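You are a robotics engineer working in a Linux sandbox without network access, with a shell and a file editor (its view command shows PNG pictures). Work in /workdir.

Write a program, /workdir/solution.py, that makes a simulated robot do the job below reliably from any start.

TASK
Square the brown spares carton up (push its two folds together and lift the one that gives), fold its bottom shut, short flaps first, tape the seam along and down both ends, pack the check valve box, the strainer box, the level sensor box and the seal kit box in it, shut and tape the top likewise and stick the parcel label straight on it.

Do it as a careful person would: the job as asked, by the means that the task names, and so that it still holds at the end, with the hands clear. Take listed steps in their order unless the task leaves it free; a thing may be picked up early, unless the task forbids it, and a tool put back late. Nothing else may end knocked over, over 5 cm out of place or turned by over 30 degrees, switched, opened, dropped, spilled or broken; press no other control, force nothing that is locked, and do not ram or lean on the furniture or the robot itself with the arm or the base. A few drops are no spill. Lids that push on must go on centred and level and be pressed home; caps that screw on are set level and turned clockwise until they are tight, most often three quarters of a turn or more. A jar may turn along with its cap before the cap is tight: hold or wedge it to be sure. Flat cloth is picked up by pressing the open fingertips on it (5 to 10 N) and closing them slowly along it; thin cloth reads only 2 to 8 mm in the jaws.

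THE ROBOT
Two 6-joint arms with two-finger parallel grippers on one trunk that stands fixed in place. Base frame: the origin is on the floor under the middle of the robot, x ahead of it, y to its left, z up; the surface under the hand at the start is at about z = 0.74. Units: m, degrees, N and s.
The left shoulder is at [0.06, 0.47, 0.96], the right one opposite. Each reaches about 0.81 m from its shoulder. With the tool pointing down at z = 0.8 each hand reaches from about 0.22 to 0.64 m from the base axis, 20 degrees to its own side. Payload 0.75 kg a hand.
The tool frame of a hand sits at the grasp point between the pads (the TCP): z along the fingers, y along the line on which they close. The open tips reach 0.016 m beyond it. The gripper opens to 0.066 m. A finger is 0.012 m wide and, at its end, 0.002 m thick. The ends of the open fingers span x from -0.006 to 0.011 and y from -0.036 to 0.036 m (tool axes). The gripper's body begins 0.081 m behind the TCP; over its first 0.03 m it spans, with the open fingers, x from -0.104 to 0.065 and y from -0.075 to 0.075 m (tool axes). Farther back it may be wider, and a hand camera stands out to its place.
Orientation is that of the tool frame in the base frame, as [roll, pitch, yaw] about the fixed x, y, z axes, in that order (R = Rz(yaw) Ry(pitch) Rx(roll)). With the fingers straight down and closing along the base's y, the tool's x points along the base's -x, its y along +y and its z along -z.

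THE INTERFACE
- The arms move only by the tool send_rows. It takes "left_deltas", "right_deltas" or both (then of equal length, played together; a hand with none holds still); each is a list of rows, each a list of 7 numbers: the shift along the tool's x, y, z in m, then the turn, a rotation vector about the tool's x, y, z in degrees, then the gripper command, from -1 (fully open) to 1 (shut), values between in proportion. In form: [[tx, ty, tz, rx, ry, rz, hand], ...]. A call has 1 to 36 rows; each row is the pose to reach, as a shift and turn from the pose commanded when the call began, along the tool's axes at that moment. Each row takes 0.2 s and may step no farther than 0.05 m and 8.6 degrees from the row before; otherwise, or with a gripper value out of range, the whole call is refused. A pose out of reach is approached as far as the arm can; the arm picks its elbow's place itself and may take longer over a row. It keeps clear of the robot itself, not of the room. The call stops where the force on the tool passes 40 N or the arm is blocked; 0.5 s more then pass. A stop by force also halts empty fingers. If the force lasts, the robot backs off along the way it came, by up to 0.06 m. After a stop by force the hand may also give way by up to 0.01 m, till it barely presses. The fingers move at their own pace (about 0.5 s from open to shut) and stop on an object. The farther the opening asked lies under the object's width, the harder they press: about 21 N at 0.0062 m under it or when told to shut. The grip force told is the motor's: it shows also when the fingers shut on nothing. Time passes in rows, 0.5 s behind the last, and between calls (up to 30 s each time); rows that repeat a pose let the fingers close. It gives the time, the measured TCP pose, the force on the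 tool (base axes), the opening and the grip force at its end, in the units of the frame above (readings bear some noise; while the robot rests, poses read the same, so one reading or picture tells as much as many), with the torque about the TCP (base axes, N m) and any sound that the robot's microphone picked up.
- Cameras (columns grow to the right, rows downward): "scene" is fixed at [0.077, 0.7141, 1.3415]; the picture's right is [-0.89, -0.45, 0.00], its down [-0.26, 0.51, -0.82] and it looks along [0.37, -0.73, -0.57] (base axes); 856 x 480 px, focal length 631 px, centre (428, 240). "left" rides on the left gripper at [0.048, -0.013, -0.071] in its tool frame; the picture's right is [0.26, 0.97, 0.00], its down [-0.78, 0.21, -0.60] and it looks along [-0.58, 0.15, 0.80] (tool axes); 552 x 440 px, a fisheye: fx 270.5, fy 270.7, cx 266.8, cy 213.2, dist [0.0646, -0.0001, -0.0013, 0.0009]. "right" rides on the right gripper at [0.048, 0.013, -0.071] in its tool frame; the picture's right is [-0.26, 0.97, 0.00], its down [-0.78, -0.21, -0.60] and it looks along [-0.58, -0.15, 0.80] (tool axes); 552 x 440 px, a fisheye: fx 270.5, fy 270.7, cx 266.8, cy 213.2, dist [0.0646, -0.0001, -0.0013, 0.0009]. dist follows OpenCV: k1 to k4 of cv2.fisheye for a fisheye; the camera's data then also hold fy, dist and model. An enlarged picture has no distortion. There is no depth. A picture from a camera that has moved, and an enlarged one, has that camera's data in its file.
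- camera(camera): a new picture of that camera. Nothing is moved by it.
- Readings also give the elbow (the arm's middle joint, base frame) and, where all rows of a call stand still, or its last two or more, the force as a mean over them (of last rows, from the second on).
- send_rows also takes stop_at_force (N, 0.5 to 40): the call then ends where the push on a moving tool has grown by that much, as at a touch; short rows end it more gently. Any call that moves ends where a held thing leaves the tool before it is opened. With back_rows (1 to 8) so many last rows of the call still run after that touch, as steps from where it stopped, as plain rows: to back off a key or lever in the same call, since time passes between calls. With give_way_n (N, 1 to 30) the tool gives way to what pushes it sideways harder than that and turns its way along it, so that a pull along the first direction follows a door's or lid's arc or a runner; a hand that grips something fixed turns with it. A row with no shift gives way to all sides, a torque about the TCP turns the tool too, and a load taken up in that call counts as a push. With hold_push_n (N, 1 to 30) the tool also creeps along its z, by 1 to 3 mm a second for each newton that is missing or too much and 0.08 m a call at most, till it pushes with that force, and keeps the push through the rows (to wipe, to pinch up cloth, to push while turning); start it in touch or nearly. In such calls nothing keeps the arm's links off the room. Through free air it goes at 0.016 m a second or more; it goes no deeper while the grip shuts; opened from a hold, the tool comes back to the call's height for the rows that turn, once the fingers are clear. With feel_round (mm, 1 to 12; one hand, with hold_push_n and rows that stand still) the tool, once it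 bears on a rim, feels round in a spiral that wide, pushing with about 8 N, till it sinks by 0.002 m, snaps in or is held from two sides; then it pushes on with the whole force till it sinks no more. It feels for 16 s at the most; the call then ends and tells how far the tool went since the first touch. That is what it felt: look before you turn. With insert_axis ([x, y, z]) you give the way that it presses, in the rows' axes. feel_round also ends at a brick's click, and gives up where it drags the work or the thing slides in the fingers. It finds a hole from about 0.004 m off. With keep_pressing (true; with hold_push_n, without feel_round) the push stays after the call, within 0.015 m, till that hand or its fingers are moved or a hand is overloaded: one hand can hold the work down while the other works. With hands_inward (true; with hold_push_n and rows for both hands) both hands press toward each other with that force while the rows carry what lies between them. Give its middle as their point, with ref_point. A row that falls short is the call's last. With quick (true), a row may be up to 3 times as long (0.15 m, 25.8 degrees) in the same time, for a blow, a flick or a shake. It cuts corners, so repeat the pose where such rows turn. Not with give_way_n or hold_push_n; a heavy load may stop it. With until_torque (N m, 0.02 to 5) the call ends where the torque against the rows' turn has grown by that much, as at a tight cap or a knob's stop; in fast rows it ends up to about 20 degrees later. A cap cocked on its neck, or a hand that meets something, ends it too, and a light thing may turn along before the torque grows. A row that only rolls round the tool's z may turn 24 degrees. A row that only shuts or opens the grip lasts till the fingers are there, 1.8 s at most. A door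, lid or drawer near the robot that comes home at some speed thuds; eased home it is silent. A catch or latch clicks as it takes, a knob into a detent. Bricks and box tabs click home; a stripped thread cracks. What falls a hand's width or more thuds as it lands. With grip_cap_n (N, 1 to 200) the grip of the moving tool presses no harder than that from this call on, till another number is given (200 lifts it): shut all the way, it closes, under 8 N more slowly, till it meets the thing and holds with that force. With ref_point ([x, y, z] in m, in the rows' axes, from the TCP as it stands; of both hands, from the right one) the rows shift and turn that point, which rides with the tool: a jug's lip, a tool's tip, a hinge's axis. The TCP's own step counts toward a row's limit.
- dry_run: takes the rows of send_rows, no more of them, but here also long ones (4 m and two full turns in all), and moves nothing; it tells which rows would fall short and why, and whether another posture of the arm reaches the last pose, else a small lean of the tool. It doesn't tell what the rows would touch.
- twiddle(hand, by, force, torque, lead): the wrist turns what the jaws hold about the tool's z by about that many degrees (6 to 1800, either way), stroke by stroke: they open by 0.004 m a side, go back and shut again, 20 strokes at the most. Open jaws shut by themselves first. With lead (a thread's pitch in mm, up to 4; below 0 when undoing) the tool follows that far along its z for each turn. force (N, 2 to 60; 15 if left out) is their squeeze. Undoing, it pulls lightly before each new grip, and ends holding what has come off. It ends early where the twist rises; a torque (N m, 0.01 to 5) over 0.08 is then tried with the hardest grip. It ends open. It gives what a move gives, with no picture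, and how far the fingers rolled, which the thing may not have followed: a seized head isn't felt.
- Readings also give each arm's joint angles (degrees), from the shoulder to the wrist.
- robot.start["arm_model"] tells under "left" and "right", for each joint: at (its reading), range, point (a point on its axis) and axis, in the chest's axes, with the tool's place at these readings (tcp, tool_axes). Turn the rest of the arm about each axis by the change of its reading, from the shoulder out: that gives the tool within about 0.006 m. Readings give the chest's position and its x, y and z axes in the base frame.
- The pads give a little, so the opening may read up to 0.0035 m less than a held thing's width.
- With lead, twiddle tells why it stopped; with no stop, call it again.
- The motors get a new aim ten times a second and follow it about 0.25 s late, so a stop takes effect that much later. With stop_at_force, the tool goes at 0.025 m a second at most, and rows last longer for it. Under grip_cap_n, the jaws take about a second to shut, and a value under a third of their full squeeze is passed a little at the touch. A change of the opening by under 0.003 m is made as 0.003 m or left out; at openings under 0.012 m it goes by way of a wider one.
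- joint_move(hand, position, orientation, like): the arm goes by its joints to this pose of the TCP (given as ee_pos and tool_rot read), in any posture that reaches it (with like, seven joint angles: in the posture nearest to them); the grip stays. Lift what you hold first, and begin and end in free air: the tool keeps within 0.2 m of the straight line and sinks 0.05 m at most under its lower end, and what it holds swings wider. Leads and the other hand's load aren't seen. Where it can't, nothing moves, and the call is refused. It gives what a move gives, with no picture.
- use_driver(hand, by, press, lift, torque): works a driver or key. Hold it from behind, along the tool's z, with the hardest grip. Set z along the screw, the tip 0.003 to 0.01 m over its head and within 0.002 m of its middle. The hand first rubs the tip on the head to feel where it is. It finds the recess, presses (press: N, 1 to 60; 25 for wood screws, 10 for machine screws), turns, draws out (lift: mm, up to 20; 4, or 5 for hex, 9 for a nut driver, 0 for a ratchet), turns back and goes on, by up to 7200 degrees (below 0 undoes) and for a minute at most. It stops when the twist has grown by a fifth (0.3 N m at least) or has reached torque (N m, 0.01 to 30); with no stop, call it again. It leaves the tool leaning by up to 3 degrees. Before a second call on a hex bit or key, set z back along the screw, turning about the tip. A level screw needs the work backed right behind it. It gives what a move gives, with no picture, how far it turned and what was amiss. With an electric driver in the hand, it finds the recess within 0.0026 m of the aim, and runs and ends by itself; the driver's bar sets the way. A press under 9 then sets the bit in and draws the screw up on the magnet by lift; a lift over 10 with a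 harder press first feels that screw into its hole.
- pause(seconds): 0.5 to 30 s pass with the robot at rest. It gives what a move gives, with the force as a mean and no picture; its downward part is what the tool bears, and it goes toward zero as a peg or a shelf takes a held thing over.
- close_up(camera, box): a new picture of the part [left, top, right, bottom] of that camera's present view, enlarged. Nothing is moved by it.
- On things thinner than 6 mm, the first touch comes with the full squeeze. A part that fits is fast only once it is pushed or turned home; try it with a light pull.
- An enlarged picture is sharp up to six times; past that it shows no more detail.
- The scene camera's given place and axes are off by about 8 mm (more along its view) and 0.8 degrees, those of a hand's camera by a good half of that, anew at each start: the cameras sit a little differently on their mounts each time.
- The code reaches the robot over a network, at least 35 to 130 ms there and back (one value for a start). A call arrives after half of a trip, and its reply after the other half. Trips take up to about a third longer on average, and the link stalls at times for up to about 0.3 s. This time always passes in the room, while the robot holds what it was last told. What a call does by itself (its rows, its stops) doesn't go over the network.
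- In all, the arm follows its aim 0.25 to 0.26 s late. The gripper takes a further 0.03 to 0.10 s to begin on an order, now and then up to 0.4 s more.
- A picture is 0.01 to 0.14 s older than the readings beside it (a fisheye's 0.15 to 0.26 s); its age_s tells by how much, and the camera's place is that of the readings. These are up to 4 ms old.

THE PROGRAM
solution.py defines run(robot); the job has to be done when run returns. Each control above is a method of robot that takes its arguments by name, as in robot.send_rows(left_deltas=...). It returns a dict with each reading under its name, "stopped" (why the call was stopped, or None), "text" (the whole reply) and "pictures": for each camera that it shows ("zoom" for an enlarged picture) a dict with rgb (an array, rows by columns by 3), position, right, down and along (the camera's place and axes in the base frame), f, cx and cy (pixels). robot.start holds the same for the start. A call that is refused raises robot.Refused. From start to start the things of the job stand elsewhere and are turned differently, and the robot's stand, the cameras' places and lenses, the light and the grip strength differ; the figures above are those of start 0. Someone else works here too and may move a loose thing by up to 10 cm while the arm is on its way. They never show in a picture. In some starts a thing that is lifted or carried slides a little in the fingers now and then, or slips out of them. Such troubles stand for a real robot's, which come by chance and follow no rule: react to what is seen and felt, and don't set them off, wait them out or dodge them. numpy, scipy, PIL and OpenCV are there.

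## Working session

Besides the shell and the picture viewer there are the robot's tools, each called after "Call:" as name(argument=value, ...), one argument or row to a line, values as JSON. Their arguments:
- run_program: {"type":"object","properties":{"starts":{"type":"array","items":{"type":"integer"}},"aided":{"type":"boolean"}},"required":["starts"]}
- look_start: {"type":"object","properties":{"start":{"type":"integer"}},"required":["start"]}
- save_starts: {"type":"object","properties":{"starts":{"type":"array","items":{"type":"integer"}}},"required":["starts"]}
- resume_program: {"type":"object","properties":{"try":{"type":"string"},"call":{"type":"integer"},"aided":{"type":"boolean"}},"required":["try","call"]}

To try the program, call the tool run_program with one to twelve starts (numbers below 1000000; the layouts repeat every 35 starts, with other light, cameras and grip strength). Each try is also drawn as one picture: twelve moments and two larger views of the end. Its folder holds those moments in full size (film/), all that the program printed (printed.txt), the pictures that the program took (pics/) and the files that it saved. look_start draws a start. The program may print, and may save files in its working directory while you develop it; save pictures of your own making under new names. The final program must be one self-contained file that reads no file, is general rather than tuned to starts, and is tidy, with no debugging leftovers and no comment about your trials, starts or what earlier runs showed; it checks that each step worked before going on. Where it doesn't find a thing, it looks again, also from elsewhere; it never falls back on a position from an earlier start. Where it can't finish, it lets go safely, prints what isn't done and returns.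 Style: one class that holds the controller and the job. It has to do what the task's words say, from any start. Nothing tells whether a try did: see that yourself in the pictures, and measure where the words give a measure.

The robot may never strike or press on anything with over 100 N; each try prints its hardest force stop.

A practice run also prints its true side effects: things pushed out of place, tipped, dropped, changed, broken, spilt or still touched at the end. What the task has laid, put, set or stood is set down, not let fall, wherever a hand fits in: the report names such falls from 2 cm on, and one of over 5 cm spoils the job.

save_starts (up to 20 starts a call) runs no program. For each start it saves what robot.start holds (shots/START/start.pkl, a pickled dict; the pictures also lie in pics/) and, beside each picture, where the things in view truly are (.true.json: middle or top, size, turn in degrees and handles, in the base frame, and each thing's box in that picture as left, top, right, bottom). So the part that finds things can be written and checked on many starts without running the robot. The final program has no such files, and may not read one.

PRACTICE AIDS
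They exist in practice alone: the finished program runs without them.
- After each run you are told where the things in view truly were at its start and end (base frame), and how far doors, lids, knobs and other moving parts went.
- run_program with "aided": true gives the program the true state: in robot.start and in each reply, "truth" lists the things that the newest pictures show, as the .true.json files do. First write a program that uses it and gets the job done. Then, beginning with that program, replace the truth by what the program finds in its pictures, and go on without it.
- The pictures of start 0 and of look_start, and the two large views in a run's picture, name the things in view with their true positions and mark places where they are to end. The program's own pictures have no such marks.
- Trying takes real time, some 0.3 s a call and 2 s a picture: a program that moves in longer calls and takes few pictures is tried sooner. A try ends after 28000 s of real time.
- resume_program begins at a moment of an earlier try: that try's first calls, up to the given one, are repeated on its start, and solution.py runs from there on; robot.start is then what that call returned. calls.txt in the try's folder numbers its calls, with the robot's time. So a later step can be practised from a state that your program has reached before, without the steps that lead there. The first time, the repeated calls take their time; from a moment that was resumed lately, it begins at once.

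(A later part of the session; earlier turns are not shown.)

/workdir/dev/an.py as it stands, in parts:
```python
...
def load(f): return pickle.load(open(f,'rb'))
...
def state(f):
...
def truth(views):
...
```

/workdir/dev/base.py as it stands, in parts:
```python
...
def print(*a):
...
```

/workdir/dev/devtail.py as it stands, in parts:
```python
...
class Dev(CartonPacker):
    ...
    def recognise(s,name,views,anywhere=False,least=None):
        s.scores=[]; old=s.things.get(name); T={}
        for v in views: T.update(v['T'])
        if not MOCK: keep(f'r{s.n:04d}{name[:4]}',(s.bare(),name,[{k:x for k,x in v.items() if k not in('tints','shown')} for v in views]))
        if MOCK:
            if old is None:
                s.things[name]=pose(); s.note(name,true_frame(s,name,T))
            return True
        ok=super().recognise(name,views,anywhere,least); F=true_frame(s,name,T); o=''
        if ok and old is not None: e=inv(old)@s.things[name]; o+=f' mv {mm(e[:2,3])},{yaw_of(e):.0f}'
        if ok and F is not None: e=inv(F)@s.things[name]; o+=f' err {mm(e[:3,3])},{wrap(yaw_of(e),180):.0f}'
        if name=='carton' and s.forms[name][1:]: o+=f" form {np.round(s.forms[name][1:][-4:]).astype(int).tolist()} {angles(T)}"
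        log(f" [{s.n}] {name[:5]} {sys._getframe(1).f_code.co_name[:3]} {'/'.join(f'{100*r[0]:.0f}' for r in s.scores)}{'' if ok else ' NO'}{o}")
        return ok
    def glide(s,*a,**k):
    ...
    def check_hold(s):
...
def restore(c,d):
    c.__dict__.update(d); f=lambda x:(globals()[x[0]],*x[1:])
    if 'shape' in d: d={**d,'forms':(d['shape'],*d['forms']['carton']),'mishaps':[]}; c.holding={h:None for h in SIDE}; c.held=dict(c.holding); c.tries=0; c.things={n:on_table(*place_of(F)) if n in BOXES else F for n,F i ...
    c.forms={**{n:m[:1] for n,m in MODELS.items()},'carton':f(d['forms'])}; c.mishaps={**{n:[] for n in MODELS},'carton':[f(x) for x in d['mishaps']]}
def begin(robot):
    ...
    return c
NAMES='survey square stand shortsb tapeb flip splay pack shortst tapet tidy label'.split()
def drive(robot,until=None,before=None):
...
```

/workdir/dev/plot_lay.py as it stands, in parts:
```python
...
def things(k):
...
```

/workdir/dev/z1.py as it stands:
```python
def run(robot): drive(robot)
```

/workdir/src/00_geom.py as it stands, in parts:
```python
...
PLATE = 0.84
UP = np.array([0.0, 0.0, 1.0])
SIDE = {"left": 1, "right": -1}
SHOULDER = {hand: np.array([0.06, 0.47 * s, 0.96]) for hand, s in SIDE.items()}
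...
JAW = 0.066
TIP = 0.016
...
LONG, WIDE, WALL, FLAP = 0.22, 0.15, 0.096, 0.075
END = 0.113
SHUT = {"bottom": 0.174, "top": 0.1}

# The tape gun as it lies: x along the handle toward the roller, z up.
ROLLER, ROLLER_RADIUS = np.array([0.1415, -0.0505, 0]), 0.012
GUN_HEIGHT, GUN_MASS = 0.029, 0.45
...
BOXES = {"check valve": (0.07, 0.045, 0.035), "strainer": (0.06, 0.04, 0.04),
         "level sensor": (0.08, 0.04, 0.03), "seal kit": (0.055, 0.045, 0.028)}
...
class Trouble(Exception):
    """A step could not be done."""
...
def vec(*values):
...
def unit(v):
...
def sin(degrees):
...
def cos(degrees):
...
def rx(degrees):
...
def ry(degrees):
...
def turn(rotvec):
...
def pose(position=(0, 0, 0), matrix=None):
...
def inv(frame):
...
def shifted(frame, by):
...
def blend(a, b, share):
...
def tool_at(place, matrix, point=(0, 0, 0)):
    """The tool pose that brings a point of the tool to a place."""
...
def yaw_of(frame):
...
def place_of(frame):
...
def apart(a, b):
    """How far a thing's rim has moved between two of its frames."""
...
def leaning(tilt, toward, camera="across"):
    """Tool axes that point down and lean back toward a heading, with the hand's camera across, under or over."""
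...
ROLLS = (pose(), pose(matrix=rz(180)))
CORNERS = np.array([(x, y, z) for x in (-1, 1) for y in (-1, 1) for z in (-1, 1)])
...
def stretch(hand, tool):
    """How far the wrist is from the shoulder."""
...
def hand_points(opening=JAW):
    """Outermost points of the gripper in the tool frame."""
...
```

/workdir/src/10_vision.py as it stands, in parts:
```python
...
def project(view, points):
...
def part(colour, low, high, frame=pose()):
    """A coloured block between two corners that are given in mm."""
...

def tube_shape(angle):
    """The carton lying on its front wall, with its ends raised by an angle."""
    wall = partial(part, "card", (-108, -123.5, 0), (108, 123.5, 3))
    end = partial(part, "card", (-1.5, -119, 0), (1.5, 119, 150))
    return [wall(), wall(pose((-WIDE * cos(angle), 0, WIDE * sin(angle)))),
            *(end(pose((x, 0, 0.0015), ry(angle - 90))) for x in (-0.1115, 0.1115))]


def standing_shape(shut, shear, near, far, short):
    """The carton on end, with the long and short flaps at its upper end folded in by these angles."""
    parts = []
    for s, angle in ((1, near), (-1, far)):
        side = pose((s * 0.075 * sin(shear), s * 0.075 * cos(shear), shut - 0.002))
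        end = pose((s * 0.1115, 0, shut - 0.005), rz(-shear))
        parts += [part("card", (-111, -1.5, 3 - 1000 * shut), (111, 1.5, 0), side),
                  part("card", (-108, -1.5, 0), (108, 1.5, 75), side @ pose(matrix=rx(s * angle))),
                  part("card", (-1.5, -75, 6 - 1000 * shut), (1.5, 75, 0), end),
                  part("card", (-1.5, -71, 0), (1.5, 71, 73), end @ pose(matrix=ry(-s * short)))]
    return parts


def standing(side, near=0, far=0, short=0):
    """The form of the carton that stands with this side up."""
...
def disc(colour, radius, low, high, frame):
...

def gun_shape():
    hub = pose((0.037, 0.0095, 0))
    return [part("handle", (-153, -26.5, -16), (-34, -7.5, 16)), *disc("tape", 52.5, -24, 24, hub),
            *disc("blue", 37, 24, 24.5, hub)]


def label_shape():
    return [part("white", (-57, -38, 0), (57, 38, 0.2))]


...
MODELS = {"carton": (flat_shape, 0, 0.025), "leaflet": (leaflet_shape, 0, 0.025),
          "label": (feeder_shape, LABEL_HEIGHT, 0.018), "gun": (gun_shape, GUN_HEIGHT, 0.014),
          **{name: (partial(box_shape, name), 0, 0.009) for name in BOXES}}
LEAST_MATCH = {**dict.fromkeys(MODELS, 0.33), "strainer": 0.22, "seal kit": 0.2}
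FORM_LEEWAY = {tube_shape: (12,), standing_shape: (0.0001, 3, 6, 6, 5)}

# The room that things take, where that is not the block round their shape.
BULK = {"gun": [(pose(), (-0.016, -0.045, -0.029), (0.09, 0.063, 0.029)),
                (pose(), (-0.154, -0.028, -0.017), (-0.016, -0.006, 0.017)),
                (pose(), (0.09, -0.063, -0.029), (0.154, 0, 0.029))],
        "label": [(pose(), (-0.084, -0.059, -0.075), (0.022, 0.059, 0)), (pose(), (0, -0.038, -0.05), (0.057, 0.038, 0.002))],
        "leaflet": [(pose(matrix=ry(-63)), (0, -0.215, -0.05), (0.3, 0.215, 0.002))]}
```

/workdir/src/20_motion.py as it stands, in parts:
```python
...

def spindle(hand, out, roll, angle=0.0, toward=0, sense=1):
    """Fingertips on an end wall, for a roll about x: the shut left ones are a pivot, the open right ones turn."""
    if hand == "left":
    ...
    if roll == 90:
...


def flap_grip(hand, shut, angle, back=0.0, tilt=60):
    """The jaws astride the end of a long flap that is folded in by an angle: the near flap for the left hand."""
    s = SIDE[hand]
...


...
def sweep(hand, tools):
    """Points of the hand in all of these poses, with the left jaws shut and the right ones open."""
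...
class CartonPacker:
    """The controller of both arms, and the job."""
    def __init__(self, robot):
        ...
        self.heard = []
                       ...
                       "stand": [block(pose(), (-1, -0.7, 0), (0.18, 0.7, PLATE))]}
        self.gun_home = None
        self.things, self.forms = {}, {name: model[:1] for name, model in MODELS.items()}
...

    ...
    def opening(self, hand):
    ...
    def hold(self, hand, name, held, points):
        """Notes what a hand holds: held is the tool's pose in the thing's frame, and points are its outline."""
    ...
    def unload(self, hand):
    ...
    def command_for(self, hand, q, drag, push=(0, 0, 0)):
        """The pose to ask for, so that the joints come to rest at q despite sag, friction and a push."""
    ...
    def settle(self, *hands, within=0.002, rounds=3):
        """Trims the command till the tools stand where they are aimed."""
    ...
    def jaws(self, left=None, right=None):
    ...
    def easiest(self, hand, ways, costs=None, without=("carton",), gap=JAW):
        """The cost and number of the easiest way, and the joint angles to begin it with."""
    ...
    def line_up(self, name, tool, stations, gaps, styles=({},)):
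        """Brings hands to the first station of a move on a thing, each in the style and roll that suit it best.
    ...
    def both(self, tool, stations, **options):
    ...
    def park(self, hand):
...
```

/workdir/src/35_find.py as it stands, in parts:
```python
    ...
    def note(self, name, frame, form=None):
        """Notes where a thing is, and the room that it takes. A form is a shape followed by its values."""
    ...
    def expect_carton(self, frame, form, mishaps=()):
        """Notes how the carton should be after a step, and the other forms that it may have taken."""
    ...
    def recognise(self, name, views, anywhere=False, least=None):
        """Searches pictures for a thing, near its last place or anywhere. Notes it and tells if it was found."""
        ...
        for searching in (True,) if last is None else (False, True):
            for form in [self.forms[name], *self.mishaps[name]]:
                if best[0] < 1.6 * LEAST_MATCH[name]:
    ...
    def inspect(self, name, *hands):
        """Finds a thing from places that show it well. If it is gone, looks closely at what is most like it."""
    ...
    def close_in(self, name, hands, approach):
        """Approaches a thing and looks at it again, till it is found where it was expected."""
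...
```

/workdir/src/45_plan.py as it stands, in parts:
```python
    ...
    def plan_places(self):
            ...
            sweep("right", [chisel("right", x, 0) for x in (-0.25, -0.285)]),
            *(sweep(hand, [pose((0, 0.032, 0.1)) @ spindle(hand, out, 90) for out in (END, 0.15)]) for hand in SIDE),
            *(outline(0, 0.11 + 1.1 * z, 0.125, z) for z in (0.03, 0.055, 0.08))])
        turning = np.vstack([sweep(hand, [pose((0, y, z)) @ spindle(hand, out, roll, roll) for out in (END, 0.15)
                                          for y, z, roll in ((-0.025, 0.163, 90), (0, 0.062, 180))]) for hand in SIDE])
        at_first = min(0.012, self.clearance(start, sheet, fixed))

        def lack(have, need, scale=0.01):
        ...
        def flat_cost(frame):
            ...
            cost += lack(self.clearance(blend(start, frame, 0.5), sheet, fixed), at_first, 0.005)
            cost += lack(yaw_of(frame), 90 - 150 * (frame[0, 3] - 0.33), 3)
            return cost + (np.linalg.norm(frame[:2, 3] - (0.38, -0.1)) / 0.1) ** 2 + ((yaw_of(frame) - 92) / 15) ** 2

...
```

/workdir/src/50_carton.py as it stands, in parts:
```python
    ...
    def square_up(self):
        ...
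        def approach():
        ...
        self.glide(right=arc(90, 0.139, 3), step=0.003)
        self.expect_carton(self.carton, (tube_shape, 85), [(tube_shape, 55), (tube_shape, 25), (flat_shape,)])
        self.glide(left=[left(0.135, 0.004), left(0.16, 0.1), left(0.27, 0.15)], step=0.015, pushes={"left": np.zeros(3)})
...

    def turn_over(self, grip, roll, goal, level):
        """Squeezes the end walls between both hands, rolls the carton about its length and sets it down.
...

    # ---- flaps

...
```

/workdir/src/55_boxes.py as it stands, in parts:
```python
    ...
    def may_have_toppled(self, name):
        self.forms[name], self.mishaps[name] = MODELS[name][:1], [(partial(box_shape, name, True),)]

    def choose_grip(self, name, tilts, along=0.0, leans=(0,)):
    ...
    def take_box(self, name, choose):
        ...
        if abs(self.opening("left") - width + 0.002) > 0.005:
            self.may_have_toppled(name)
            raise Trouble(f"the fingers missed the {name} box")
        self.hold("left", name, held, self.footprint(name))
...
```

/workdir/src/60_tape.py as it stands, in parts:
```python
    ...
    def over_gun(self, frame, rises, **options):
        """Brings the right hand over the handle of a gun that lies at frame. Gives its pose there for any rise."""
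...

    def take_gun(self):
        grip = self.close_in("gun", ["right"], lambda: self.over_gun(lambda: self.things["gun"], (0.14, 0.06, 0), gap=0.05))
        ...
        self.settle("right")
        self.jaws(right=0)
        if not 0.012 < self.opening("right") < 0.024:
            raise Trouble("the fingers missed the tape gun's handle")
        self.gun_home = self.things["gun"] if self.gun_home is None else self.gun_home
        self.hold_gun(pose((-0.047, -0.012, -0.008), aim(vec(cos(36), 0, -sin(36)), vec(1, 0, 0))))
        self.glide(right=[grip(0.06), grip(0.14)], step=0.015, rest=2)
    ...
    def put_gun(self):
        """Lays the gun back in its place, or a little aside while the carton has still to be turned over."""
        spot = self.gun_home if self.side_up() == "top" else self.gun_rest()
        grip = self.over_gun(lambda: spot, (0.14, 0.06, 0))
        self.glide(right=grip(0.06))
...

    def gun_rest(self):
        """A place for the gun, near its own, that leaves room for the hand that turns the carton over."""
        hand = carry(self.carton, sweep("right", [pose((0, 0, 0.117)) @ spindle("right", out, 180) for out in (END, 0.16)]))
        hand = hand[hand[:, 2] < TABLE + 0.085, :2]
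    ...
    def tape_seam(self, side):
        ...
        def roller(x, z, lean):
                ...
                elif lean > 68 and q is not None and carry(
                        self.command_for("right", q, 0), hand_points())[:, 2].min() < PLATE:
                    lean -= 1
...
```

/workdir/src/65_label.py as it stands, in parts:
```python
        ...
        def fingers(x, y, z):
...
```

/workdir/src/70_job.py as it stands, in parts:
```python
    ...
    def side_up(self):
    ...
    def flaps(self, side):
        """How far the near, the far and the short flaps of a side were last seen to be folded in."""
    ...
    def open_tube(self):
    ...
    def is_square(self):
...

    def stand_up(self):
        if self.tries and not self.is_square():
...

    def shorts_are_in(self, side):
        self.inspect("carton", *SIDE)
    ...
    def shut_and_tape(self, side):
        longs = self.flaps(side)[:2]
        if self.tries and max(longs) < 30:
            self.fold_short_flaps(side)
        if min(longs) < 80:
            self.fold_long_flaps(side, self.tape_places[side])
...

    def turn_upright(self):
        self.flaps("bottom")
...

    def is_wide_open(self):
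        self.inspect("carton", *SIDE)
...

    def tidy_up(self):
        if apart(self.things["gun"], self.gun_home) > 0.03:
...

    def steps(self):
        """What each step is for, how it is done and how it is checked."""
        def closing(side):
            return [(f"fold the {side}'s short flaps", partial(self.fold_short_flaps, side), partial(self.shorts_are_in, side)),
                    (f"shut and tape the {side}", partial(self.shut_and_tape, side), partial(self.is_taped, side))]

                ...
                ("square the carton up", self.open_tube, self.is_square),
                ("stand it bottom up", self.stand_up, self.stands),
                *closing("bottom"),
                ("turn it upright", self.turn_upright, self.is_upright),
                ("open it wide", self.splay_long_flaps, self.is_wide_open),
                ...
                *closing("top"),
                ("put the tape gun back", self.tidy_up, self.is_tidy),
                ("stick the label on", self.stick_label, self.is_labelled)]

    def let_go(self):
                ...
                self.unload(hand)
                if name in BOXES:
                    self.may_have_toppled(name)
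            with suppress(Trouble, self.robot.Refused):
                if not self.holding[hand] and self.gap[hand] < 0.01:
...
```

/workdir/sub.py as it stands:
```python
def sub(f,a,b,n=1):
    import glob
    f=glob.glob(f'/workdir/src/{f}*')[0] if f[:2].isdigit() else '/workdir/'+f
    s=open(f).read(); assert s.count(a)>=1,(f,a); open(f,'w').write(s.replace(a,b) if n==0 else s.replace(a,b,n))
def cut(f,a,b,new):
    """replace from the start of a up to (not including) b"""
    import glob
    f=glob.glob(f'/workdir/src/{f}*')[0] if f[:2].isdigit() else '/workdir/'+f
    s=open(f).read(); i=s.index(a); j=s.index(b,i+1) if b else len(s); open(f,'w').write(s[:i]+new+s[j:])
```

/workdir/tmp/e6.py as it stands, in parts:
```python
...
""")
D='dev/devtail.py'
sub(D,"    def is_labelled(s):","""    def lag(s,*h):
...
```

View /workdir/tmp/m.png

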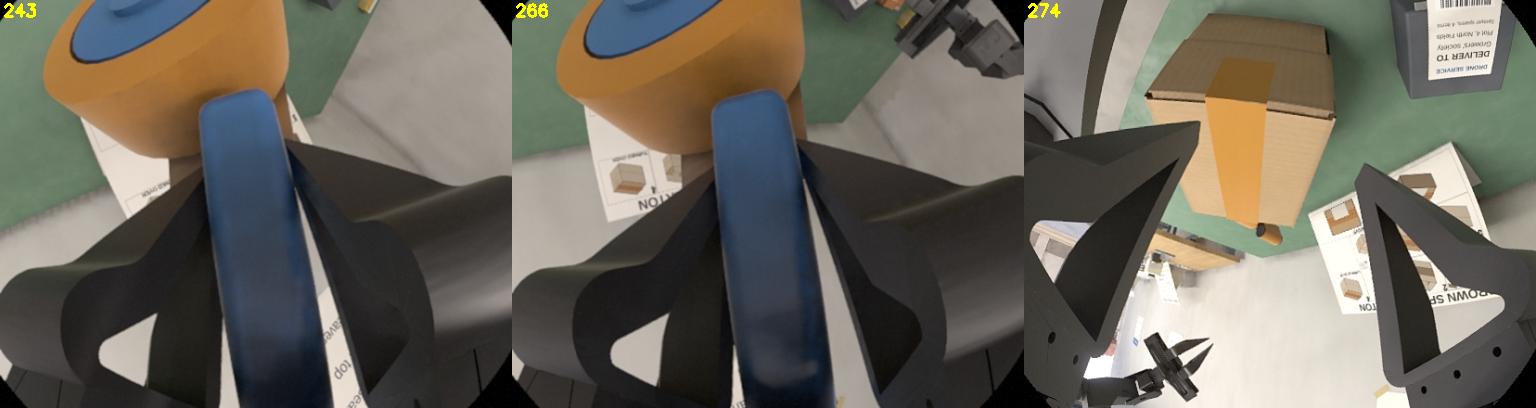

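```bash
cd /workdir
cat > tmp/e10.py <<'EOF'
from sub import *
# shapes
cut('10','def tube_shape(','def standing_shape(','''def tube_shape(angle, foot=HALF_TUBE):
    """The carton lying on its front wall, with its ends raised by an angle. foot is short if the far end is shut."""
    wall = partial(part, "card", (-108, -1000 * foot, 0), (108, 123.5, 3))
    end = partial(part, "card", (-1.5, 4 - 1000 * foot, 0), (1.5, 119, 150))
    return [wall(), wall(pose((-WIDE * cos(angle), 0, WIDE * sin(angle)))),
            *(end(pose((x, 0, 0.0015), ry(angle - 90))) for x in (-0.1115, 0.1115)),
            *[part("card", (-108, -1000 * foot, 3), (108, 3 - 1000 * foot, 150))] * int(foot < 0.1)]


def lying(side, angle=88):
    """The form of the carton that lies with this side toward the robot."""
    return tube_shape, angle, HALF_TUBE if side == "bottom" else SHUT["top"] - WALL / 2


''')
sub('00','END = 0.113\n','END, HALF_TUBE = 0.113, 0.1235\n')
sub('10','tube_shape: (12,)','tube_shape: (12, 0.0001)')
cut('10','def gun_shape(','def label_shape(','''def gun_shape(up=1):
    """up is -1 for a gun that lies on its other side."""
    hub = pose((0.037, 0.0095 * up, 0))
    return [part("handle", (-153, -9.5, -16), (-34, 9.5, 16), pose((0, -0.017 * up, 0))),
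            *disc("tape", 52.5, -24, 24, hub), *disc("blue", 37, 24, 24.5, hub)]


''')
cut('10','BULK = {"gun"','        "label": [(pose(), (-0.084','''BULK = {"gun": [(pose(), (-0.016, -0.063, -0.029), (0.154, 0.063, 0.029)),
                (pose(), (-0.154, -0.028, -0.017), (-0.016, 0.028, 0.017))],
''')
cut('20','def spindle(','def flap_grip(','''def spindle(hand, out, angle=0.0, toward=0):
    """Fingertips on an end wall, for a roll about x: the shut left ones are a pivot, the open right ones turn."""
    axes = leaning(55, toward) if hand == "left" else rx(angle) @ leaning(90, 180, "under")
    return tool_at((SIDE[hand] * out, 0, 0), axes, (0, 0, TIP))


''')
cut('50','    def turn_over(self','    # ---- flaps','''    def lay_down(self):
        """Squeezes the end walls between both hands, and rolls the carton till its open end faces the robot."""
        self.flaps("bottom")
        goal, (across, height) = self.bench @ pose((0, -0.035, 0)), AXLE
        level, lift = WIDE / 2 + across + 0.002, np.hypot(height, WIDE / 2 + across) + 0.02

        def tip(hand, out, z, share=0.0, toward=0):
            axis = blend(self.carton @ pose((0, across, 0)), goal, share)
            return shifted(axis, UP * z) @ spindle(hand, out, 90 * share, toward)

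        def squeeze(frame, force):
            return {hand: -SIDE[hand] * force * frame[:3, 0] for hand in SIDE}

        held = END - 0.002
        turning = [(held, lift, share) for share in np.linspace(0, 1, 7)]
        stations = [(0.15, height + 0.03), (0.14, height), *turning, (held, level, 1), (0.15, level, 1)]
        tip = self.line_up("carton", tip, stations, {"left": 0, "right": JAW}, [{"toward": way} for way in (0, -20, 20)])
        self.mishaps["carton"] = [lying("top")]
        self.both(tip, stations[1:2])
        self.settle(*SIDE)
        self.both(tip, [(END + 0.004, height)], step=0.005)
        self.both(tip, [(held, height)], step=0.001, pushes=squeeze(self.carton, 6))
        self.both(tip, turning[:1], step=0.008)
        self.check_hold()
        self.both(tip, turning[1:], step=0.01, twist=5, pushes=squeeze(goal, 6))
        self.check_hold()
        self.both(tip, [(held, level, 1)], step=0.008)
        self.both(tip, [(END + 0.004, level, 1)], step=0.001, pushes=squeeze(goal, 0))
        self.expect_carton(goal, lying("top"), [self.forms["carton"]])
        self.both(tip, stations[-1:], step=0.008)

    def stand_up(self, side):
        """Pinches the upper flap of the lying carton, swings that end up and sets the carton down on the bench."""
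        along, out, first = 0.025, HALF_TUBE - 0.018, 25

        def pinch(hand, roll=first, rise=None, back=0.0, tilt=35):
            _, shear, foot = self.forms["carton"]
            start = self.carton @ pose((along - WIDE * cos(shear), out, 0))
            share, height = 0, WIDE * sin(shear) + 0.016
            if rise is not None:
                share, height = min(roll / 90, 1) ** 1.5, (foot + out) * sin(roll) + WIDE * abs(cos(roll)) + rise
            spot = blend(start, self.bench @ pose((along, -WIDE / 2, 0)), share)
            return spot @ tool_at(UP * height, rx(roll - 90) @ leaning(tilt, 0, "over"), (0, 0, back))

        if self.forms["carton"][0] is not tube_shape:
            raise Trouble("the carton does not lie on its side")
        self.park("right")
        swing = [(roll, 0.025) for roll in np.linspace(first, 90, 8)]
        stations = [(first, None, 0.09), (), *swing, (90, 0), (90, 0, 0.08)]
        pinch = self.line_up("carton", pinch, stations, {"left": JAW}, [{"tilt": tilt} for tilt in (35, 42, 25)])
        self.glide(left=pinch("left", first, None, 0.045))
        self.settle("left")
        self.glide(left=pinch("left"), step=0.008)
        self.jaws(left=0)
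        self.mishaps["carton"] = [standing(side)]
        self.glide(left=[pinch("left", *station) for station in swing], step=0.01, twist=4)
        self.glide(left=pinch("left", 90, 0), step=0.004)
        self.settle("left")
        self.jaws(left=0.03)
        away = pinch("left", 90, 0, 0.08)
        self.expect_carton(self.bench, standing(side), [self.forms["carton"]])
        self.glide(left=away, step=0.012)

''')
sub('00','SHUT = {"bottom": 0.174, "top": 0.1}\n','SHUT = {"bottom": 0.174, "top": 0.1}\nAXLE = (0.025, 0.125)\n')
sub('50','self.expect_carton(self.carton, (tube_shape, 85), [(tube_shape, 55), (tube_shape, 25), (flat_shape,)])',
 'self.expect_carton(self.carton, lying("bottom"), [lying("bottom", 55), lying("bottom", 25), (flat_shape,)])')
# planning
sub('45','''            *(sweep(hand, [pose((0, 0.032, 0.1)) @ spindle(hand, out, 90) for out in (END, 0.15)]) for hand in SIDE),
''','')
cut('45','        turning = np.vstack','        at_first','''        turning = np.vstack([sweep(hand, [pose((0, -0.035, 0.1)) @ spindle(hand, out, 90) for out in (END, 0.15)])
                             for hand in SIDE])
''')
sub('45','''            cost += lack(yaw_of(frame), 90 - 150 * (frame[0, 3] - 0.33), 3)
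''','')
sub('60','pose((0, 0, 0.117)) @ spindle("right", out, 180)','pose((0, *AXLE)) @ spindle("right", out)')
# job
cut('70','    def stand_up(self)','    def shorts_are_in','''    def stand_tube_up(self):
        if self.tries and not self.is_square():
            self.open_tube()
            if not self.is_square():
                raise Trouble("the carton does not stay square")
        self.stand_up("bottom")

    def stands(self, side):
        self.inspect("carton", *SIDE)
        return self.side_up() == side

''')
cut('70','    def turn_upright','    def is_wide_open','')
sub('70','''                ("stand it bottom up", self.stand_up, self.stands),
                *closing("bottom"),
                ("turn it upright", self.turn_upright, self.is_upright),''','''                ("stand it bottom up", self.stand_tube_up, partial(self.stands, "bottom")),
                *closing("bottom"),
                ("lay it on its side", self.lay_down, partial(self.stands, None)),
                ("stand it upright", partial(self.stand_up, "top"), partial(self.stands, "top")),''')
sub('70','''partial(self.is_taped, side))]''','''partial(self.is_taped, side)),
                    ("put the tape gun down", self.retrieve_gun, self.gun_is_back)]''')
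sub('70','''                ("put the tape gun back", self.tidy_up, self.is_tidy),
''','')
cut('70','    def tidy_up','    def steps(','')
sub('70','''        longs = self.flaps(side)[:2]
        if self.tries and''','''        longs = self.flaps(side)[:2]
        if self.tries:
            self.retrieve_gun()
        if self.tries and''')
# gun
sub('60','''        spot = self.gun_home if self.side_up() == "top" else self.gun_rest()
        grip = self.over_gun(lambda: spot, (0.14, 0.06, 0))''','''        self.gun_spot = spot = self.gun_home if self.side_up() == "top" else self.gun_rest()
        grip = self.over_gun(lambda: spot, (0.14, 0.06, 0))''')
sub('60','''        self.gun_home = self.things["gun"] if self.gun_home is None else self.gun_home
''','''        if self.gun_home is None:
            self.gun_home = self.gun_spot = self.things["gun"]
''')
sub('20','self.gun_home = None','self.gun_home = self.gun_spot = None')
sub('60','''    def gun_rest(self):''','''    def gun_is_back(self):
        self.inspect("gun", "right")
        return self.gun_spot is None or self.forms["gun"] != (gun_shape, -1) and apart(self.things["gun"], self.gun_spot) < 0.04

    def retrieve_gun(self):
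        """Lifts a stray gun by the end of its handle, where it swivels, and lays it in its place the right way up."""
        grip, head = -0.125, 0.15
        length = head - grip

        def handle(frame, up, angle, tilt, rise=0.0):
            """The grip on a gun that is raised about its head by an angle; the tool leans toward the handle's end."""
            place = (head - length * cos(angle), -0.017 * up, length * sin(angle) + rise - 0.002 - 0.00025 * angle)
            return frame @ tool_at(place, leaning(tilt, 180, "under")) @ ROLLS[up < 0]

        def lifting(hand, angle=0, rise=0.0, tilt=0):
            tool = handle(self.things["gun"], (*self.forms["gun"], 1)[1], angle, tilt * (1 - angle / 80), rise)
            for _ in range(30 * (angle > 0)):
                if stretch(hand, tool) > 0.56:
                    tool = shifted(tool, unit((SHOULDER[hand] - tool[:3, 3]) * (1, 1, 0)) * 0.01)
            return tool

        if self.gun_is_back():
            return
        hanging = [(angle,) for angle in range(0, 80, 10)] + [(80, 0.06)]
        styles = [{"tilt": tilt} for tilt in (0, 20, -20, 40, -40)]
        unrolled, lifting = lifting, self.line_up("gun", lifting, [(0, 0.12), *hanging], {"right": 0.05}, styles)
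        roll = ROLLS[int(lifting("right", 80)[:3, 1] @ unrolled("right", 80)[:3, 1] < 0)]
        self.glide(right=lifting("right", 0, 0.05))
        self.settle("right")
        self.glide(right=lifting("right"), step=0.008)
        self.settle("right")
        self.shut_on_handle()
        way = [lifting("right", *station) for station in hanging]
        self.hold("right", "hanging gun", pose(), [(x, y, z) for x in (-0.07, 0.07) for y in (-0.07, 0.07) for z in (0.15, 0.27)])
        self.load["right"] = (GUN_MASS / 2, np.zeros(3))
        self.glide(right=way[:-1], step=0.012)
        self.load["right"] = (GUN_MASS, vec(0, 0, 0.15))
        self.glide(right=way[-1], step=0.012)
        laying = [handle(self.gun_spot, 1, *station) @ roll for station in (
            (80, 0, 0.06), (75, 45, 0.05), *((angle, 20 + angle / 3) for angle in range(70, -1, -10)), (0, 20, 0.12))]
        self.approach("right", laying, without=("table",))
        self.glide(right=laying[1:3], step=0.01)
        self.load["right"] = (GUN_MASS / 2, np.zeros(3))
        self.glide(right=laying[3:-1], step=0.012)
        self.unload("right")
        self.jaws(right=0.05)
        self.note("gun", self.gun_spot, (gun_shape,))
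        self.glide(right=laying[-1])

    def gun_rest(self):''')
sub('60','''        self.jaws(right=0)
        if not 0.012 < self.opening("right") < 0.024:
            raise Trouble("the fingers missed the tape gun's handle")
''','''        self.shut_on_handle()
''')
sub('60','''    def take_gun(self):''','''    def shut_on_handle(self):
        self.jaws(right=0)
        if not 0.012 < self.opening("right") < 0.024:
            raise Trouble("the fingers missed the tape gun's handle")
        self.mishaps["gun"] = [(gun_shape, 1), (gun_shape, -1)]

    def take_gun(self):''')
sub('10','FORM_LEEWAY = {','FORM_LEEWAY = {gun_shape: (0,), ')
sub('10','"gun": (gun_shape, GUN_HEIGHT, 0.014)','"gun": (gun_shape, GUN_HEIGHT, 0.014)')
EOF
PYTHONPATH=. python3 tmp/e10.py; grep -n "gun_shape\|FORM_LEEWAY" src/*.py; cat dev/mock.py | head -80
```

```text
src/10_vision.py:312:def gun_shape(up=1):
src/10_vision.py:337:          "label": (feeder_shape, LABEL_HEIGHT, 0.018), "gun": (gun_shape, GUN_HEIGHT, 0.014),
src/10_vision.py:340:FORM_LEEWAY = {gun_shape: (0,), tube_shape: (12, 0.0001), standing_shape: (0.0001, 3, 6, 6, 5)}
src/35_find.py:68:        values, met, _ = fit(parts, (*guess, 0, *values), (step, step, 8, 0.003, *FORM_LEEWAY.get(shape, ())), views, reaches)
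src/60_tape.py:20:        self.mishaps["gun"] = [(gun_shape, 1), (gun_shape, -1)]
src/60_tape.py:46:        change, met, _ = fit(lambda *change: placed(tool @ inv(held(*change)), gun_shape()), np.zeros(6),
src/60_tape.py:66:        return self.gun_spot is None or self.forms["gun"] != (gun_shape, -1) and apart(self.things["gun"], self.gun_spot) < 0.04
src/60_tape.py:110:        self.note("gun", self.gun_spot, (gun_shape,))
# offline kinematic stand-in: python3 dev/mock.py START...   (runs solution.py in tmp/mock)
import sys,os,pickle,glob,json,runpy,signal,numpy as np,traceback
os.environ['MOCKRUN']='1'
from scipy.spatial.transform import Rotation
os.chdir('/workdir'); S=runpy.run_path('solution.py'); g=S['run'].__globals__; forward,inverse,pose,turn,inv=[g[k] for k in 'forward inverse pose turn inv'.split()]
class Refused(Exception): pass
class Mock:
    Refused=Refused
    def __init__(s,k):
        st=pickle.load(open(f'/workdir/shots/{k}/start.pkl','rb')); s.pics={c:st[c] for c in('scene','left','right')} if 'scene' in st else st['pictures']
        tr={}
        for f in glob.glob(f'/workdir/shots/{k}/**/*.true.json',recursive=True):
            d=json.load(open(f)); d=d if isinstance(d,list) else d['things']
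            for t in d: tr[t['name']]=t
        tr.setdefault('blue tape gun',dict(name='blue tape gun',centre={22:[.611,-.48,.769],14:[.493,-.593,.769]}.get(k,[.52,-.5,.769]),yaw={22:28}.get(k,12),tilt=0))
        G=json.load(open('/workdir/tmp/guns.json')) if os.path.exists('/workdir/tmp/guns.json') else {}
        for n,t in G.get(str(k),{}).items():
            if n=='edge': s.edge=t
            else: tr[n]=t
        tr.setdefault('carton leaflet',dict(name='carton leaflet',centre=[.8,-.18,.87],yaw=-90)); s.edge=getattr(s,'edge',.22)
        s.truth=list(tr.values()); s.r={k:v for k,v in st.items() if k not in s.pics}; s.t=0; s.rows=0
        s.q={h:np.delete(np.array(st[h+'_joint angles'],float),2) for h in('left','right')}; s.cmd={h:forward(h,s.q[h]) for h in s.q}; s.o={h:.066 for h in s.q}
        if g.get('STATE'):
            import zlib,base64; d=pickle.loads(zlib.decompress(base64.b64decode(g['STATE']))); s.cmd=dict(d['command']); s.truth=d.get('truth') or s.truth
            s.q={h:np.delete(np.array(d['reading'][h+'_joint angles'],float),2) for h in s.q}
        s.start=s.rep(pictures=s.pics,truth=s.truth)
    def rep(s,**kw):
        r=dict(s.r); r.update(stopped=None,time_s=s.t,text='')
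        for h,q in s.q.items():
            T=forward(h,q); r[h+'_ee_pos']=T[:3,3].tolist(); r[h+'_tool_rot']=Rotation.from_matrix(T[:3,:3]).as_euler('xyz',degrees=True).tolist(); r[h+'_joint angles']=np.insert(q,2,0).tolist(); r[h+'_opening']=s.o[h]
        r.update(kw); return r
    def send_rows(s,left_deltas=None,right_deltas=None,**kw):
        for h,rows in(('left',left_deltas),('right',right_deltas)):
            if not rows: continue
            assert 1<=len(rows)<=36; base=prev=s.cmd[h]
            for r in rows:
                T=base@pose(r[:3],turn(r[3:6])); d=inv(prev)@T
                if np.linalg.norm(d[:3,3])>.05 or np.linalg.norm(g['turn_of'](d))>8.6: raise Refused(f'row too long {h}')
                q=inverse(h,T,s.q[h],0)
                if q is None: print('  mock: unreachable',h,T[:3,3].round(3))
                else: s.q[h]=q
                prev=T; s.o[h]=(1-r[6])*.033
                if r[6]>.99: s.o[h]=max(s.o[h],s.want(h))
            s.cmd[h]=prev; n=len(rows)
        s.t+=.2*n+.6; return s.rep(heard='rip') if sys._getframe(6).f_code.co_name=='bite' else s.rep()
    def want(s,h):
        f=sys._getframe(1)
        while f:
            if f.f_code.co_name=='take_box': return g['BOXES'][f.f_locals['name']][1]-.002
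            if f.f_code.co_name in('pack','put_box'): return .04
            if f.f_code.co_name=='take_gun': return .017
            f=f.f_back
        return 0
    def joint_move(s,hand,position,orientation,like=None):
        T=pose(position,Rotation.from_euler('xyz',orientation,degrees=True).as_matrix()); s.q[hand]=inverse(hand,T,np.delete(np.array(like),2),0); s.cmd[hand]=T; s.t+=1; return s.rep()
    def camera(s,camera): return s.rep(pictures={camera:s.pics[camera]},truth=s.truth)
    def close_up(s,camera,box): return s.rep(pictures={'zoom':s.pics[camera]},truth=s.truth)
    def pause(s,seconds): s.t+=seconds; return s.rep()
D='tmp/mock'+os.environ.get('M',''); os.makedirs(D,exist_ok=True); os.chdir(D)
for k in map(int,sys.argv[1:]):
    m=Mock(k); g['log']('START',k)
    try: S['run'](m); print(k,'ok t=%.0f'%m.t,flush=True)
    except Exception: print(k,'FAILED',repr(sys.exc_info()[1]),[f'{f.name}{f.lineno}' for f in traceback.extract_tb(sys.exc_info()[2])][3:],flush=True)
```

```bash
cd /workdir && cat > tmp/e11.py <<'EOF'
from sub import *
sub('10','FORM_LEEWAY = {gun_shape: (0,), ','FORM_LEEWAY = {')
sub('10','''def label_shape(''','''def upturned_gun_shape():
    return gun_shape(-1)


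def label_shape(''')
sub('10','''    """up is -1 for a gun that lies on its other side."""
''','')
sub('60','''        self.mishaps["gun"] = [(gun_shape, 1), (gun_shape, -1)]
''','')
cut('60','    def gun_is_back(self)','    def gun_rest(self)','''    def gun_is_back(self):
        self.inspect("gun", "right")
        return self.forms["gun"] == (gun_shape,) and apart(self.things["gun"], self.gun_spot) < 0.04

    def retrieve_gun(self):
        """Brings the gun back to its place if it has slipped from the fingers."""
        if self.gun_spot is None or self.gun_is_back():
            return
        astray = inv(self.gun_spot) @ self.things["gun"]
        if self.forms["gun"] != (gun_shape,) or abs(yaw_of(astray)) > 30 or np.linalg.norm(astray[:2, 3]) > 0.12:
            self.swivel_gun()
        self.take_gun()
        self.put_gun()

    def swivel_gun(self):
        """Lifts the gun by the end of its handle, so that it swivels and hangs, and lays it down the right way up."""
        out = (self.gun_spot[:3, 3] - SHOULDER["right"]) * (1, 1, 0)
        spot = shifted(self.gun_spot, unit(out) * min(0, 0.42 - np.linalg.norm(out)))

        def handle(frame, angle, tilt, rise=0.0, up=1):
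            """The grip on a gun that is raised about its head by an angle, drawn in to where the arm reaches."""
            place = (0.15 - 0.275 * cos(angle), -0.017 * up, 0.275 * sin(angle) + rise - 0.002 - angle / 4000)
            tool = frame @ tool_at(place, leaning(tilt, 180, "under")) @ ROLLS[up < 0]
            while angle and stretch("right", tool) > 0.56:
                tool = shifted(tool, unit((SHOULDER["right"] - tool[:3, 3]) * (1, 1, 0)) * 0.005)
            return tool

        def lifting(tilt, roll):
            up = 1 if self.forms["gun"] == (gun_shape,) else -1
            stations = [(0, 0.12), (0, 0.05), *((angle, 0) for angle in range(0, 80, 10)), (80, 0.06)]
            return [handle(self.things["gun"], angle, tilt * (1 - angle / 80), rise, up) @ roll for angle, rise in stations]

        def laying(roll):
            stations = [(80, 0, 0.06), (75, 45, 0.05), *((angle, 20 + angle / 3) for angle in range(70, -1, -10)), (0, 20, 0.12)]
            return [handle(spot @ pose((station[0] / 1400, 0, 0)), *station) @ roll for station in stations]

        def approach():
            styles = [(tilt, roll) for tilt in (0, 20, -20, 40, -40) for roll in ROLLS]
            costs = [abs(tilt) / 40 + self.easiest("right", [laying(roll)])[0] for tilt, roll in styles]
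            return styles[self.approach("right", *(lifting(*style) for style in styles), gap=0.05, costs=costs, without=("gun",))]

        tilt, roll = self.close_in("gun", ["right"], approach)
        up, down = lifting(tilt, roll), laying(roll)
        for tool in up[1:3]:
            self.glide(right=tool, step=0.01)
            self.settle("right")
        self.shut_on_handle()
        try:
            self.hold("right", "gun", pose(), CORNERS * (0.08, 0.07, 0.06) + (0, 0, 0.21))
            self.load["right"] = (GUN_MASS / 2, np.zeros(3))
            self.glide(right=up[3:], step=0.012)
            self.load["right"] = (GUN_MASS, vec(0, 0, 0.15))
            self.approach("right", down, without=("table",))
            self.glide(right=down[1:3], step=0.01)
            self.load["right"] = (GUN_MASS / 2, np.zeros(3))
            self.glide(right=down[3:-1], step=0.012)
        finally:
            self.unload("right")
            self.note("gun", spot, (gun_shape,))
        self.jaws(right=0.05)
        self.glide(right=down[-1])

''')
sub('70','''                if name in BOXES:
                    self.may_have_toppled(name)
''','''                self.may_have_toppled(name)
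''')
sub('55','''        self.forms[name], self.mishaps[name] = MODELS[name][:1], [(partial(box_shape, name, True),)]
''','''        toppled = partial(box_shape, name, True) if name in BOXES else upturned_gun_shape
        self.forms[name] = MODELS[name][:1]
        self.mishaps[name] = [self.forms[name], (toppled,)]
''')
sub('35','''            for form in [self.forms[name], *self.mishaps[name]]:''','''            for form in dict.fromkeys([self.forms[name], *self.mishaps[name]]):''')
sub('70','''partial(self.is_taped, side)),
                    ("put the tape gun down", self.retrieve_gun, self.gun_is_back)]''','''partial(self.is_taped, side))]''')
sub('70','''                ("lay it on its side"''','''                ("put the tape gun aside", self.retrieve_gun, self.gun_is_back),
                ("lay the carton on its side"''')
sub('70','''self.stick_label, self.is_labelled)]''','''self.stick_label, self.is_labelled),
                ("put the tape gun back", self.retrieve_gun, self.gun_is_back)]''')
sub('70','''        if self.tries:
            self.retrieve_gun()''','''        if self.tries:
            self.retrieve_gun()''')
sub('60','''self.command_for("right", q, 0), hand_points())[:, 2].min() < PLATE:''','''self.command_for("right", q, 0), hand_points())[:, 2].min() < PLATE + 0.008:''')
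sub('dev/devtail.py',"shortsb tapeb flip splay pack shortst tapet tidy label","shortsb tapeb aside lay upright splay pack shortst tapet label tidy")
sub('dev/devtail.py',"""    c.forms={**{n:m[:1]""","""    c.gun_spot=d.get('gun_spot',d['things'].get('gun') if d['gun_home'] is not None else None)
    if d['forms'][0]=='tube_shape': d={**d,'forms':(*d['forms'],HALF_TUBE)[:3],'mishaps':[]}
    c.forms={**{n:m[:1]""")
sub('dev/devtail.py',"np.round(s.forms[name][1:][-4:])","np.round(s.forms[name][1:][-4:][:1+3*(s.forms[name][0] is standing_shape)])")
sub('dev/mock.py',"f.f_code.co_name=='take_gun'","f.f_code.co_name=='shut_on_handle'")
EOF
PYTHONPATH=. python3 tmp/e11.py; ./mk dev/z1.py && ./mockall "0 2 4 18" "8 11 33 14"
```

```text
0 ok t=1139
2 ok t=1186
4 ok t=1126
18 ok t=1114
8 ok t=1107
11 ok t=1130
33 ok t=1177
14 ok t=1129

 0 places [(0.31, -0.12, 105), (0.34, -0.11, 86), (0.34, -0.0, 100)] edge 0.19 square {l stand slide_fl: -5} tapeb {r gun shut_on_: -16} tapet {r gun shut_on_: -16, r stand tape_sea: -4} label {l label peel_lab: -13} 
 2 places [(0.38, -0.16, 112), (0.36, -0.06, 93), (0.36, -0.02, 100)] edge 0.27 tapeb {r gun shut_on_: -16} tapet {r gun shut_on_: -16, r stand tape_sea: -4} label {l label peel_lab: -13} 
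 4 places [(0.5, -0.11, 69), (0.36, -0.08, 93), (0.38, -0.03, 100)] edge 0.265 tapeb {r gun shut_on_: -16} tapet {r gun shut_on_: -16, r stand tape_sea: -4} label {l label peel_lab: -13} 
 18 places [(0.33, -0.2, 90), (0.3, -0.18, 93), (0.3, -0.06, 100)] edge 0.22 square {r gun square_u: 0, l label square_u: 1} tapeb {r gun shut_on_: -16} tapet {r gun shut_on_: -16, r stand tape_sea: -4} label {l label peel_lab: -13} 
 8 places [(0.45, -0.1, 75), (0.36, -0.09, 93), (0.36, -0.05, 100)] edge 0.22 tapeb {r gun shut_on_: -16} tapet {r gun shut_on_: -16, r stand tape_sea: -4} label {l label peel_lab: -14} 
 11 places [(0.36, -0.05, 101), (0.38, -0.08, 93), (0.38, -0.03, 100)] edge 0.27 tapeb {r gun shut_on_: -16} tapet {r gun shut_on_: -16, r stand tape_sea: -4} label {l label peel_lab: -13} 
 33 places [(0.4, -0.14, 81), (0.32, -0.08, 100), (0.36, -0.05, 100)] edge 0.22 tapeb {r gun shut_on_: -14} tapet {r gun shut_on_: -14, r stand tape_sea: -4} label {l label peel_lab: -14} 
 14 places [(0.42, -0.18, 92), (0.38, -0.09, 93), (0.36, -0.05, 100)] edge 0.22 tapeb {r gun shut_on_: -16} tapet {r gun shut_on_: -16, r stand tape_sea: -4} label {l label peel_lab: -13} 
```

```bash
cd /workdir && ls runs/056_start0/*gun*; cat > tmp/t4.py <<'EOF'
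exec(open('/workdir/dev/an.py').read())
fs=sorted(glob.glob('runs/056_start0/r*gun.pkl'))
ims=[]
for f in fs[:1]+fs[1:2]+fs[3:8]+sorted(glob.glob('runs/057_start8/r*gun.pkl'))[-2:]:
    c,name,views=state(f); t=truth(views).get('blue tape gun')
    if not t: print(f,'unseen'); continue
    c.may_have_toppled('gun'); c.things.pop('gun',None); out=[]
    for form in c.mishaps['gun']:
        c.forms['gun']=form; c.mishaps['gun'],m=[],c.mishaps['gun']; c.scores=[]; c.things.pop('gun',None)
        ok=CartonPacker.recognise(c,'gun',views[:4],True); c.mishaps['gun']=m
        out.append('/'.join(f'{100*r[0]:.0f}' for r in c.scores)+(f' {np.round(place_of(c.things["gun"]),3)}' if ok else ''))
    print(f[-22:],len(views),t['centre'],t['yaw'],t['tilt'],out)
    for v in views[:2]:
        u=project(v,np.array(t['centre'])); ims.append(cv2.getRectSubPix(np.ascontiguousarray(v['rgb']),(260,260),tuple(map(float,u))))
ims=ims[:10]
while len(ims)%5: ims.append(ims[0]*0)
cv2.imwrite('tmp/m.png',np.vstack([np.hstack(ims[i:i+5]) for i in range(0,len(ims),5)])[...,::-1])
EOF
export OMP_NUM_THREADS=1; timeout 500 python3 tmp/t4.py
```

```text
runs/056_start0/r0041gun.pkl
runs/056_start0/r0258gun.pkl
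runs/056_start0/r0505gun.pkl
runs/056_start0/r0507gun.pkl
runs/056_start0/r0509gun.pkl
runs/056_start0/r0513gun.pkl
runs/056_start0/r0537gun.pkl
runs/056_start0/r0539gun.pkl
runs/056_start0/r0541gun.pkl
runs/056_start0/r0545gun.pkl
runs/056_start0/r0567gun.pkl
runs/056_start0/r0569gun.pkl
runs/056_start0/r0571gun.pkl
runs/056_start0/r0575gun.pkl
runs/056_start0/r0597gun.pkl
runs/056_start0/r0599gun.pkl
runs/056_start0/r0601gun.pkl
runs/056_start0/r0605gun.pkl
runs/056_start0/r0629gun.pkl
runs/056_start0/r0631gun.pkl
runs/056_start0/r0633gun.pkl
runs/056_start0/r0637gun.pkl
runs/056_start0/r0659gun.pkl
runs/056_start0/r0661gun.pkl
runs/056_start0/r0663gun.pkl
runs/056_start0/r0667gun.pkl
56_start0/r0041gun.pkl 4 [0.444, -0.491, 0.769] 32.0 0 ['67/25/25 [ 0.443 -0.495 31.913]', '46/38/26 [ 0.438 -0.489 49.042]']
56_start0/r0258gun.pkl 1 [0.444, -0.491, 0.769] 32.0 0 ['54/51/64 [ 0.444 -0.494 31.408]', '49/42/31 [  0.437  -0.448 -13.841]']
runs/056_start0/r0507gun.pkl unseen
runs/056_start0/r0509gun.pkl unseen
runs/056_start0/r0513gun.pkl unseen
runs/056_start0/r0537gun.pkl unseen
runs/056_start0/r0539gun.pkl unseen
57_start8/r0481gun.pkl 1 [0.467, -0.667, 0.769] 24.0 0 ['42/50/66 [ 0.463 -0.664 23.713]', '37/55/39 [  0.463  -0.617 -24.35 ]']
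57_start8/r0532gun.pkl 1 [0.471, -0.589, 0.769] 27.0 0 ['70/56/26 [ 0.467 -0.587 26.658]', '50/41/26 [ 0.463 -0.581 44.913]']
```

```bash
cd /workdir && ls runs/056_start0/film/ | tr '\n' ' '; grep -n "held thing" -B6 -A3 runs/056_start0/log.txt | cut -c1-200 | head -24; python3 - <<'EOF'
import cv2,glob,numpy as np
a=cv2.imread(sorted(glob.glob('/workdir/runs/056_start0/film/*'))[9]); b=cv2.imread('/workdir/tmp/m.png')[:260,:780]
c=cv2.imread(sorted(glob.glob('/workdir/runs/057_start18/film/*'))[11])
top=np.hstack([cv2.resize(a,(640,360)),cv2.resize(c,(640,360))]); bot=np.zeros((260,1280,3),np.uint8); bot[:,:780]=b
cv2.imwrite('/workdir/tmp/m2.png',np.vstack([top,bot]))
EOF
```

```text
00_0s.png 01_41s.png 02_88s.png 03_152s.png 04_214s.png 05_296s.png 06_431s.png 07_606s.png 08_836s.png 09_999s.png 10_1169s.png 11_1308s.png 109-  <298> tape_sea60 le -1,-4,0 re -1,-2,3 C -3,74,124 y3 t90 w87 B90/90/90/90 T./1/0/. ROLL true 127,-4,114 thought 119,-1,125
110-  <301> tape_sea61 le -1,-4,0 re -9,-5,0 C -6,74,124 y4 t90 w87 B90/90/90/90 T./1/0/. ROLL true 134,-11,130 thought 114,-4,136
111-  <303> tape_sea62 le -1,-4,0 re -0,1,2 C -6,74,124 y4 t90 w87 B90/90/90/90 T./1/0/. ROLL true 185,-9,132 thought 166,-0,137
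112- ~ 304 tape_sea63 1snap
113-  <305> tape_sea63 le -0,-6,0 re -0,0,0 C -6,74,124 y4 t90 w87 B90/90/90/90 T./1/0/. ROLL true -60,8,276 thought -81,1,275
114-  <307> tape_sea64 le -0,-6,-3 re -1,0,1 C -6,74,124 y4 t90 w87 B90/90/90/90 T./1/0/. ROLL true -61,6,277 thought -81,1,276
115: STOP 308 over_gun11 stopped in row 27 (right hand): the held thing left the tool; the commanded pose is now the measured one
116- ~ 308 over_gun11 1thud
117: TROUBLE 308 stopped in row 27 (right hand): the held thing left the tool; the comm ['shut_and1932', 'put_gun1703', 'over_gun1667']
118- [318] carto ins 60 mv -7,-2,2 err -2,1,1,-2 form [1, 93, 89, 90] w87 B90/90/90/90 T-0/1/0/.
119- [318] tape 1.00
120- [320] tape 1.00
```

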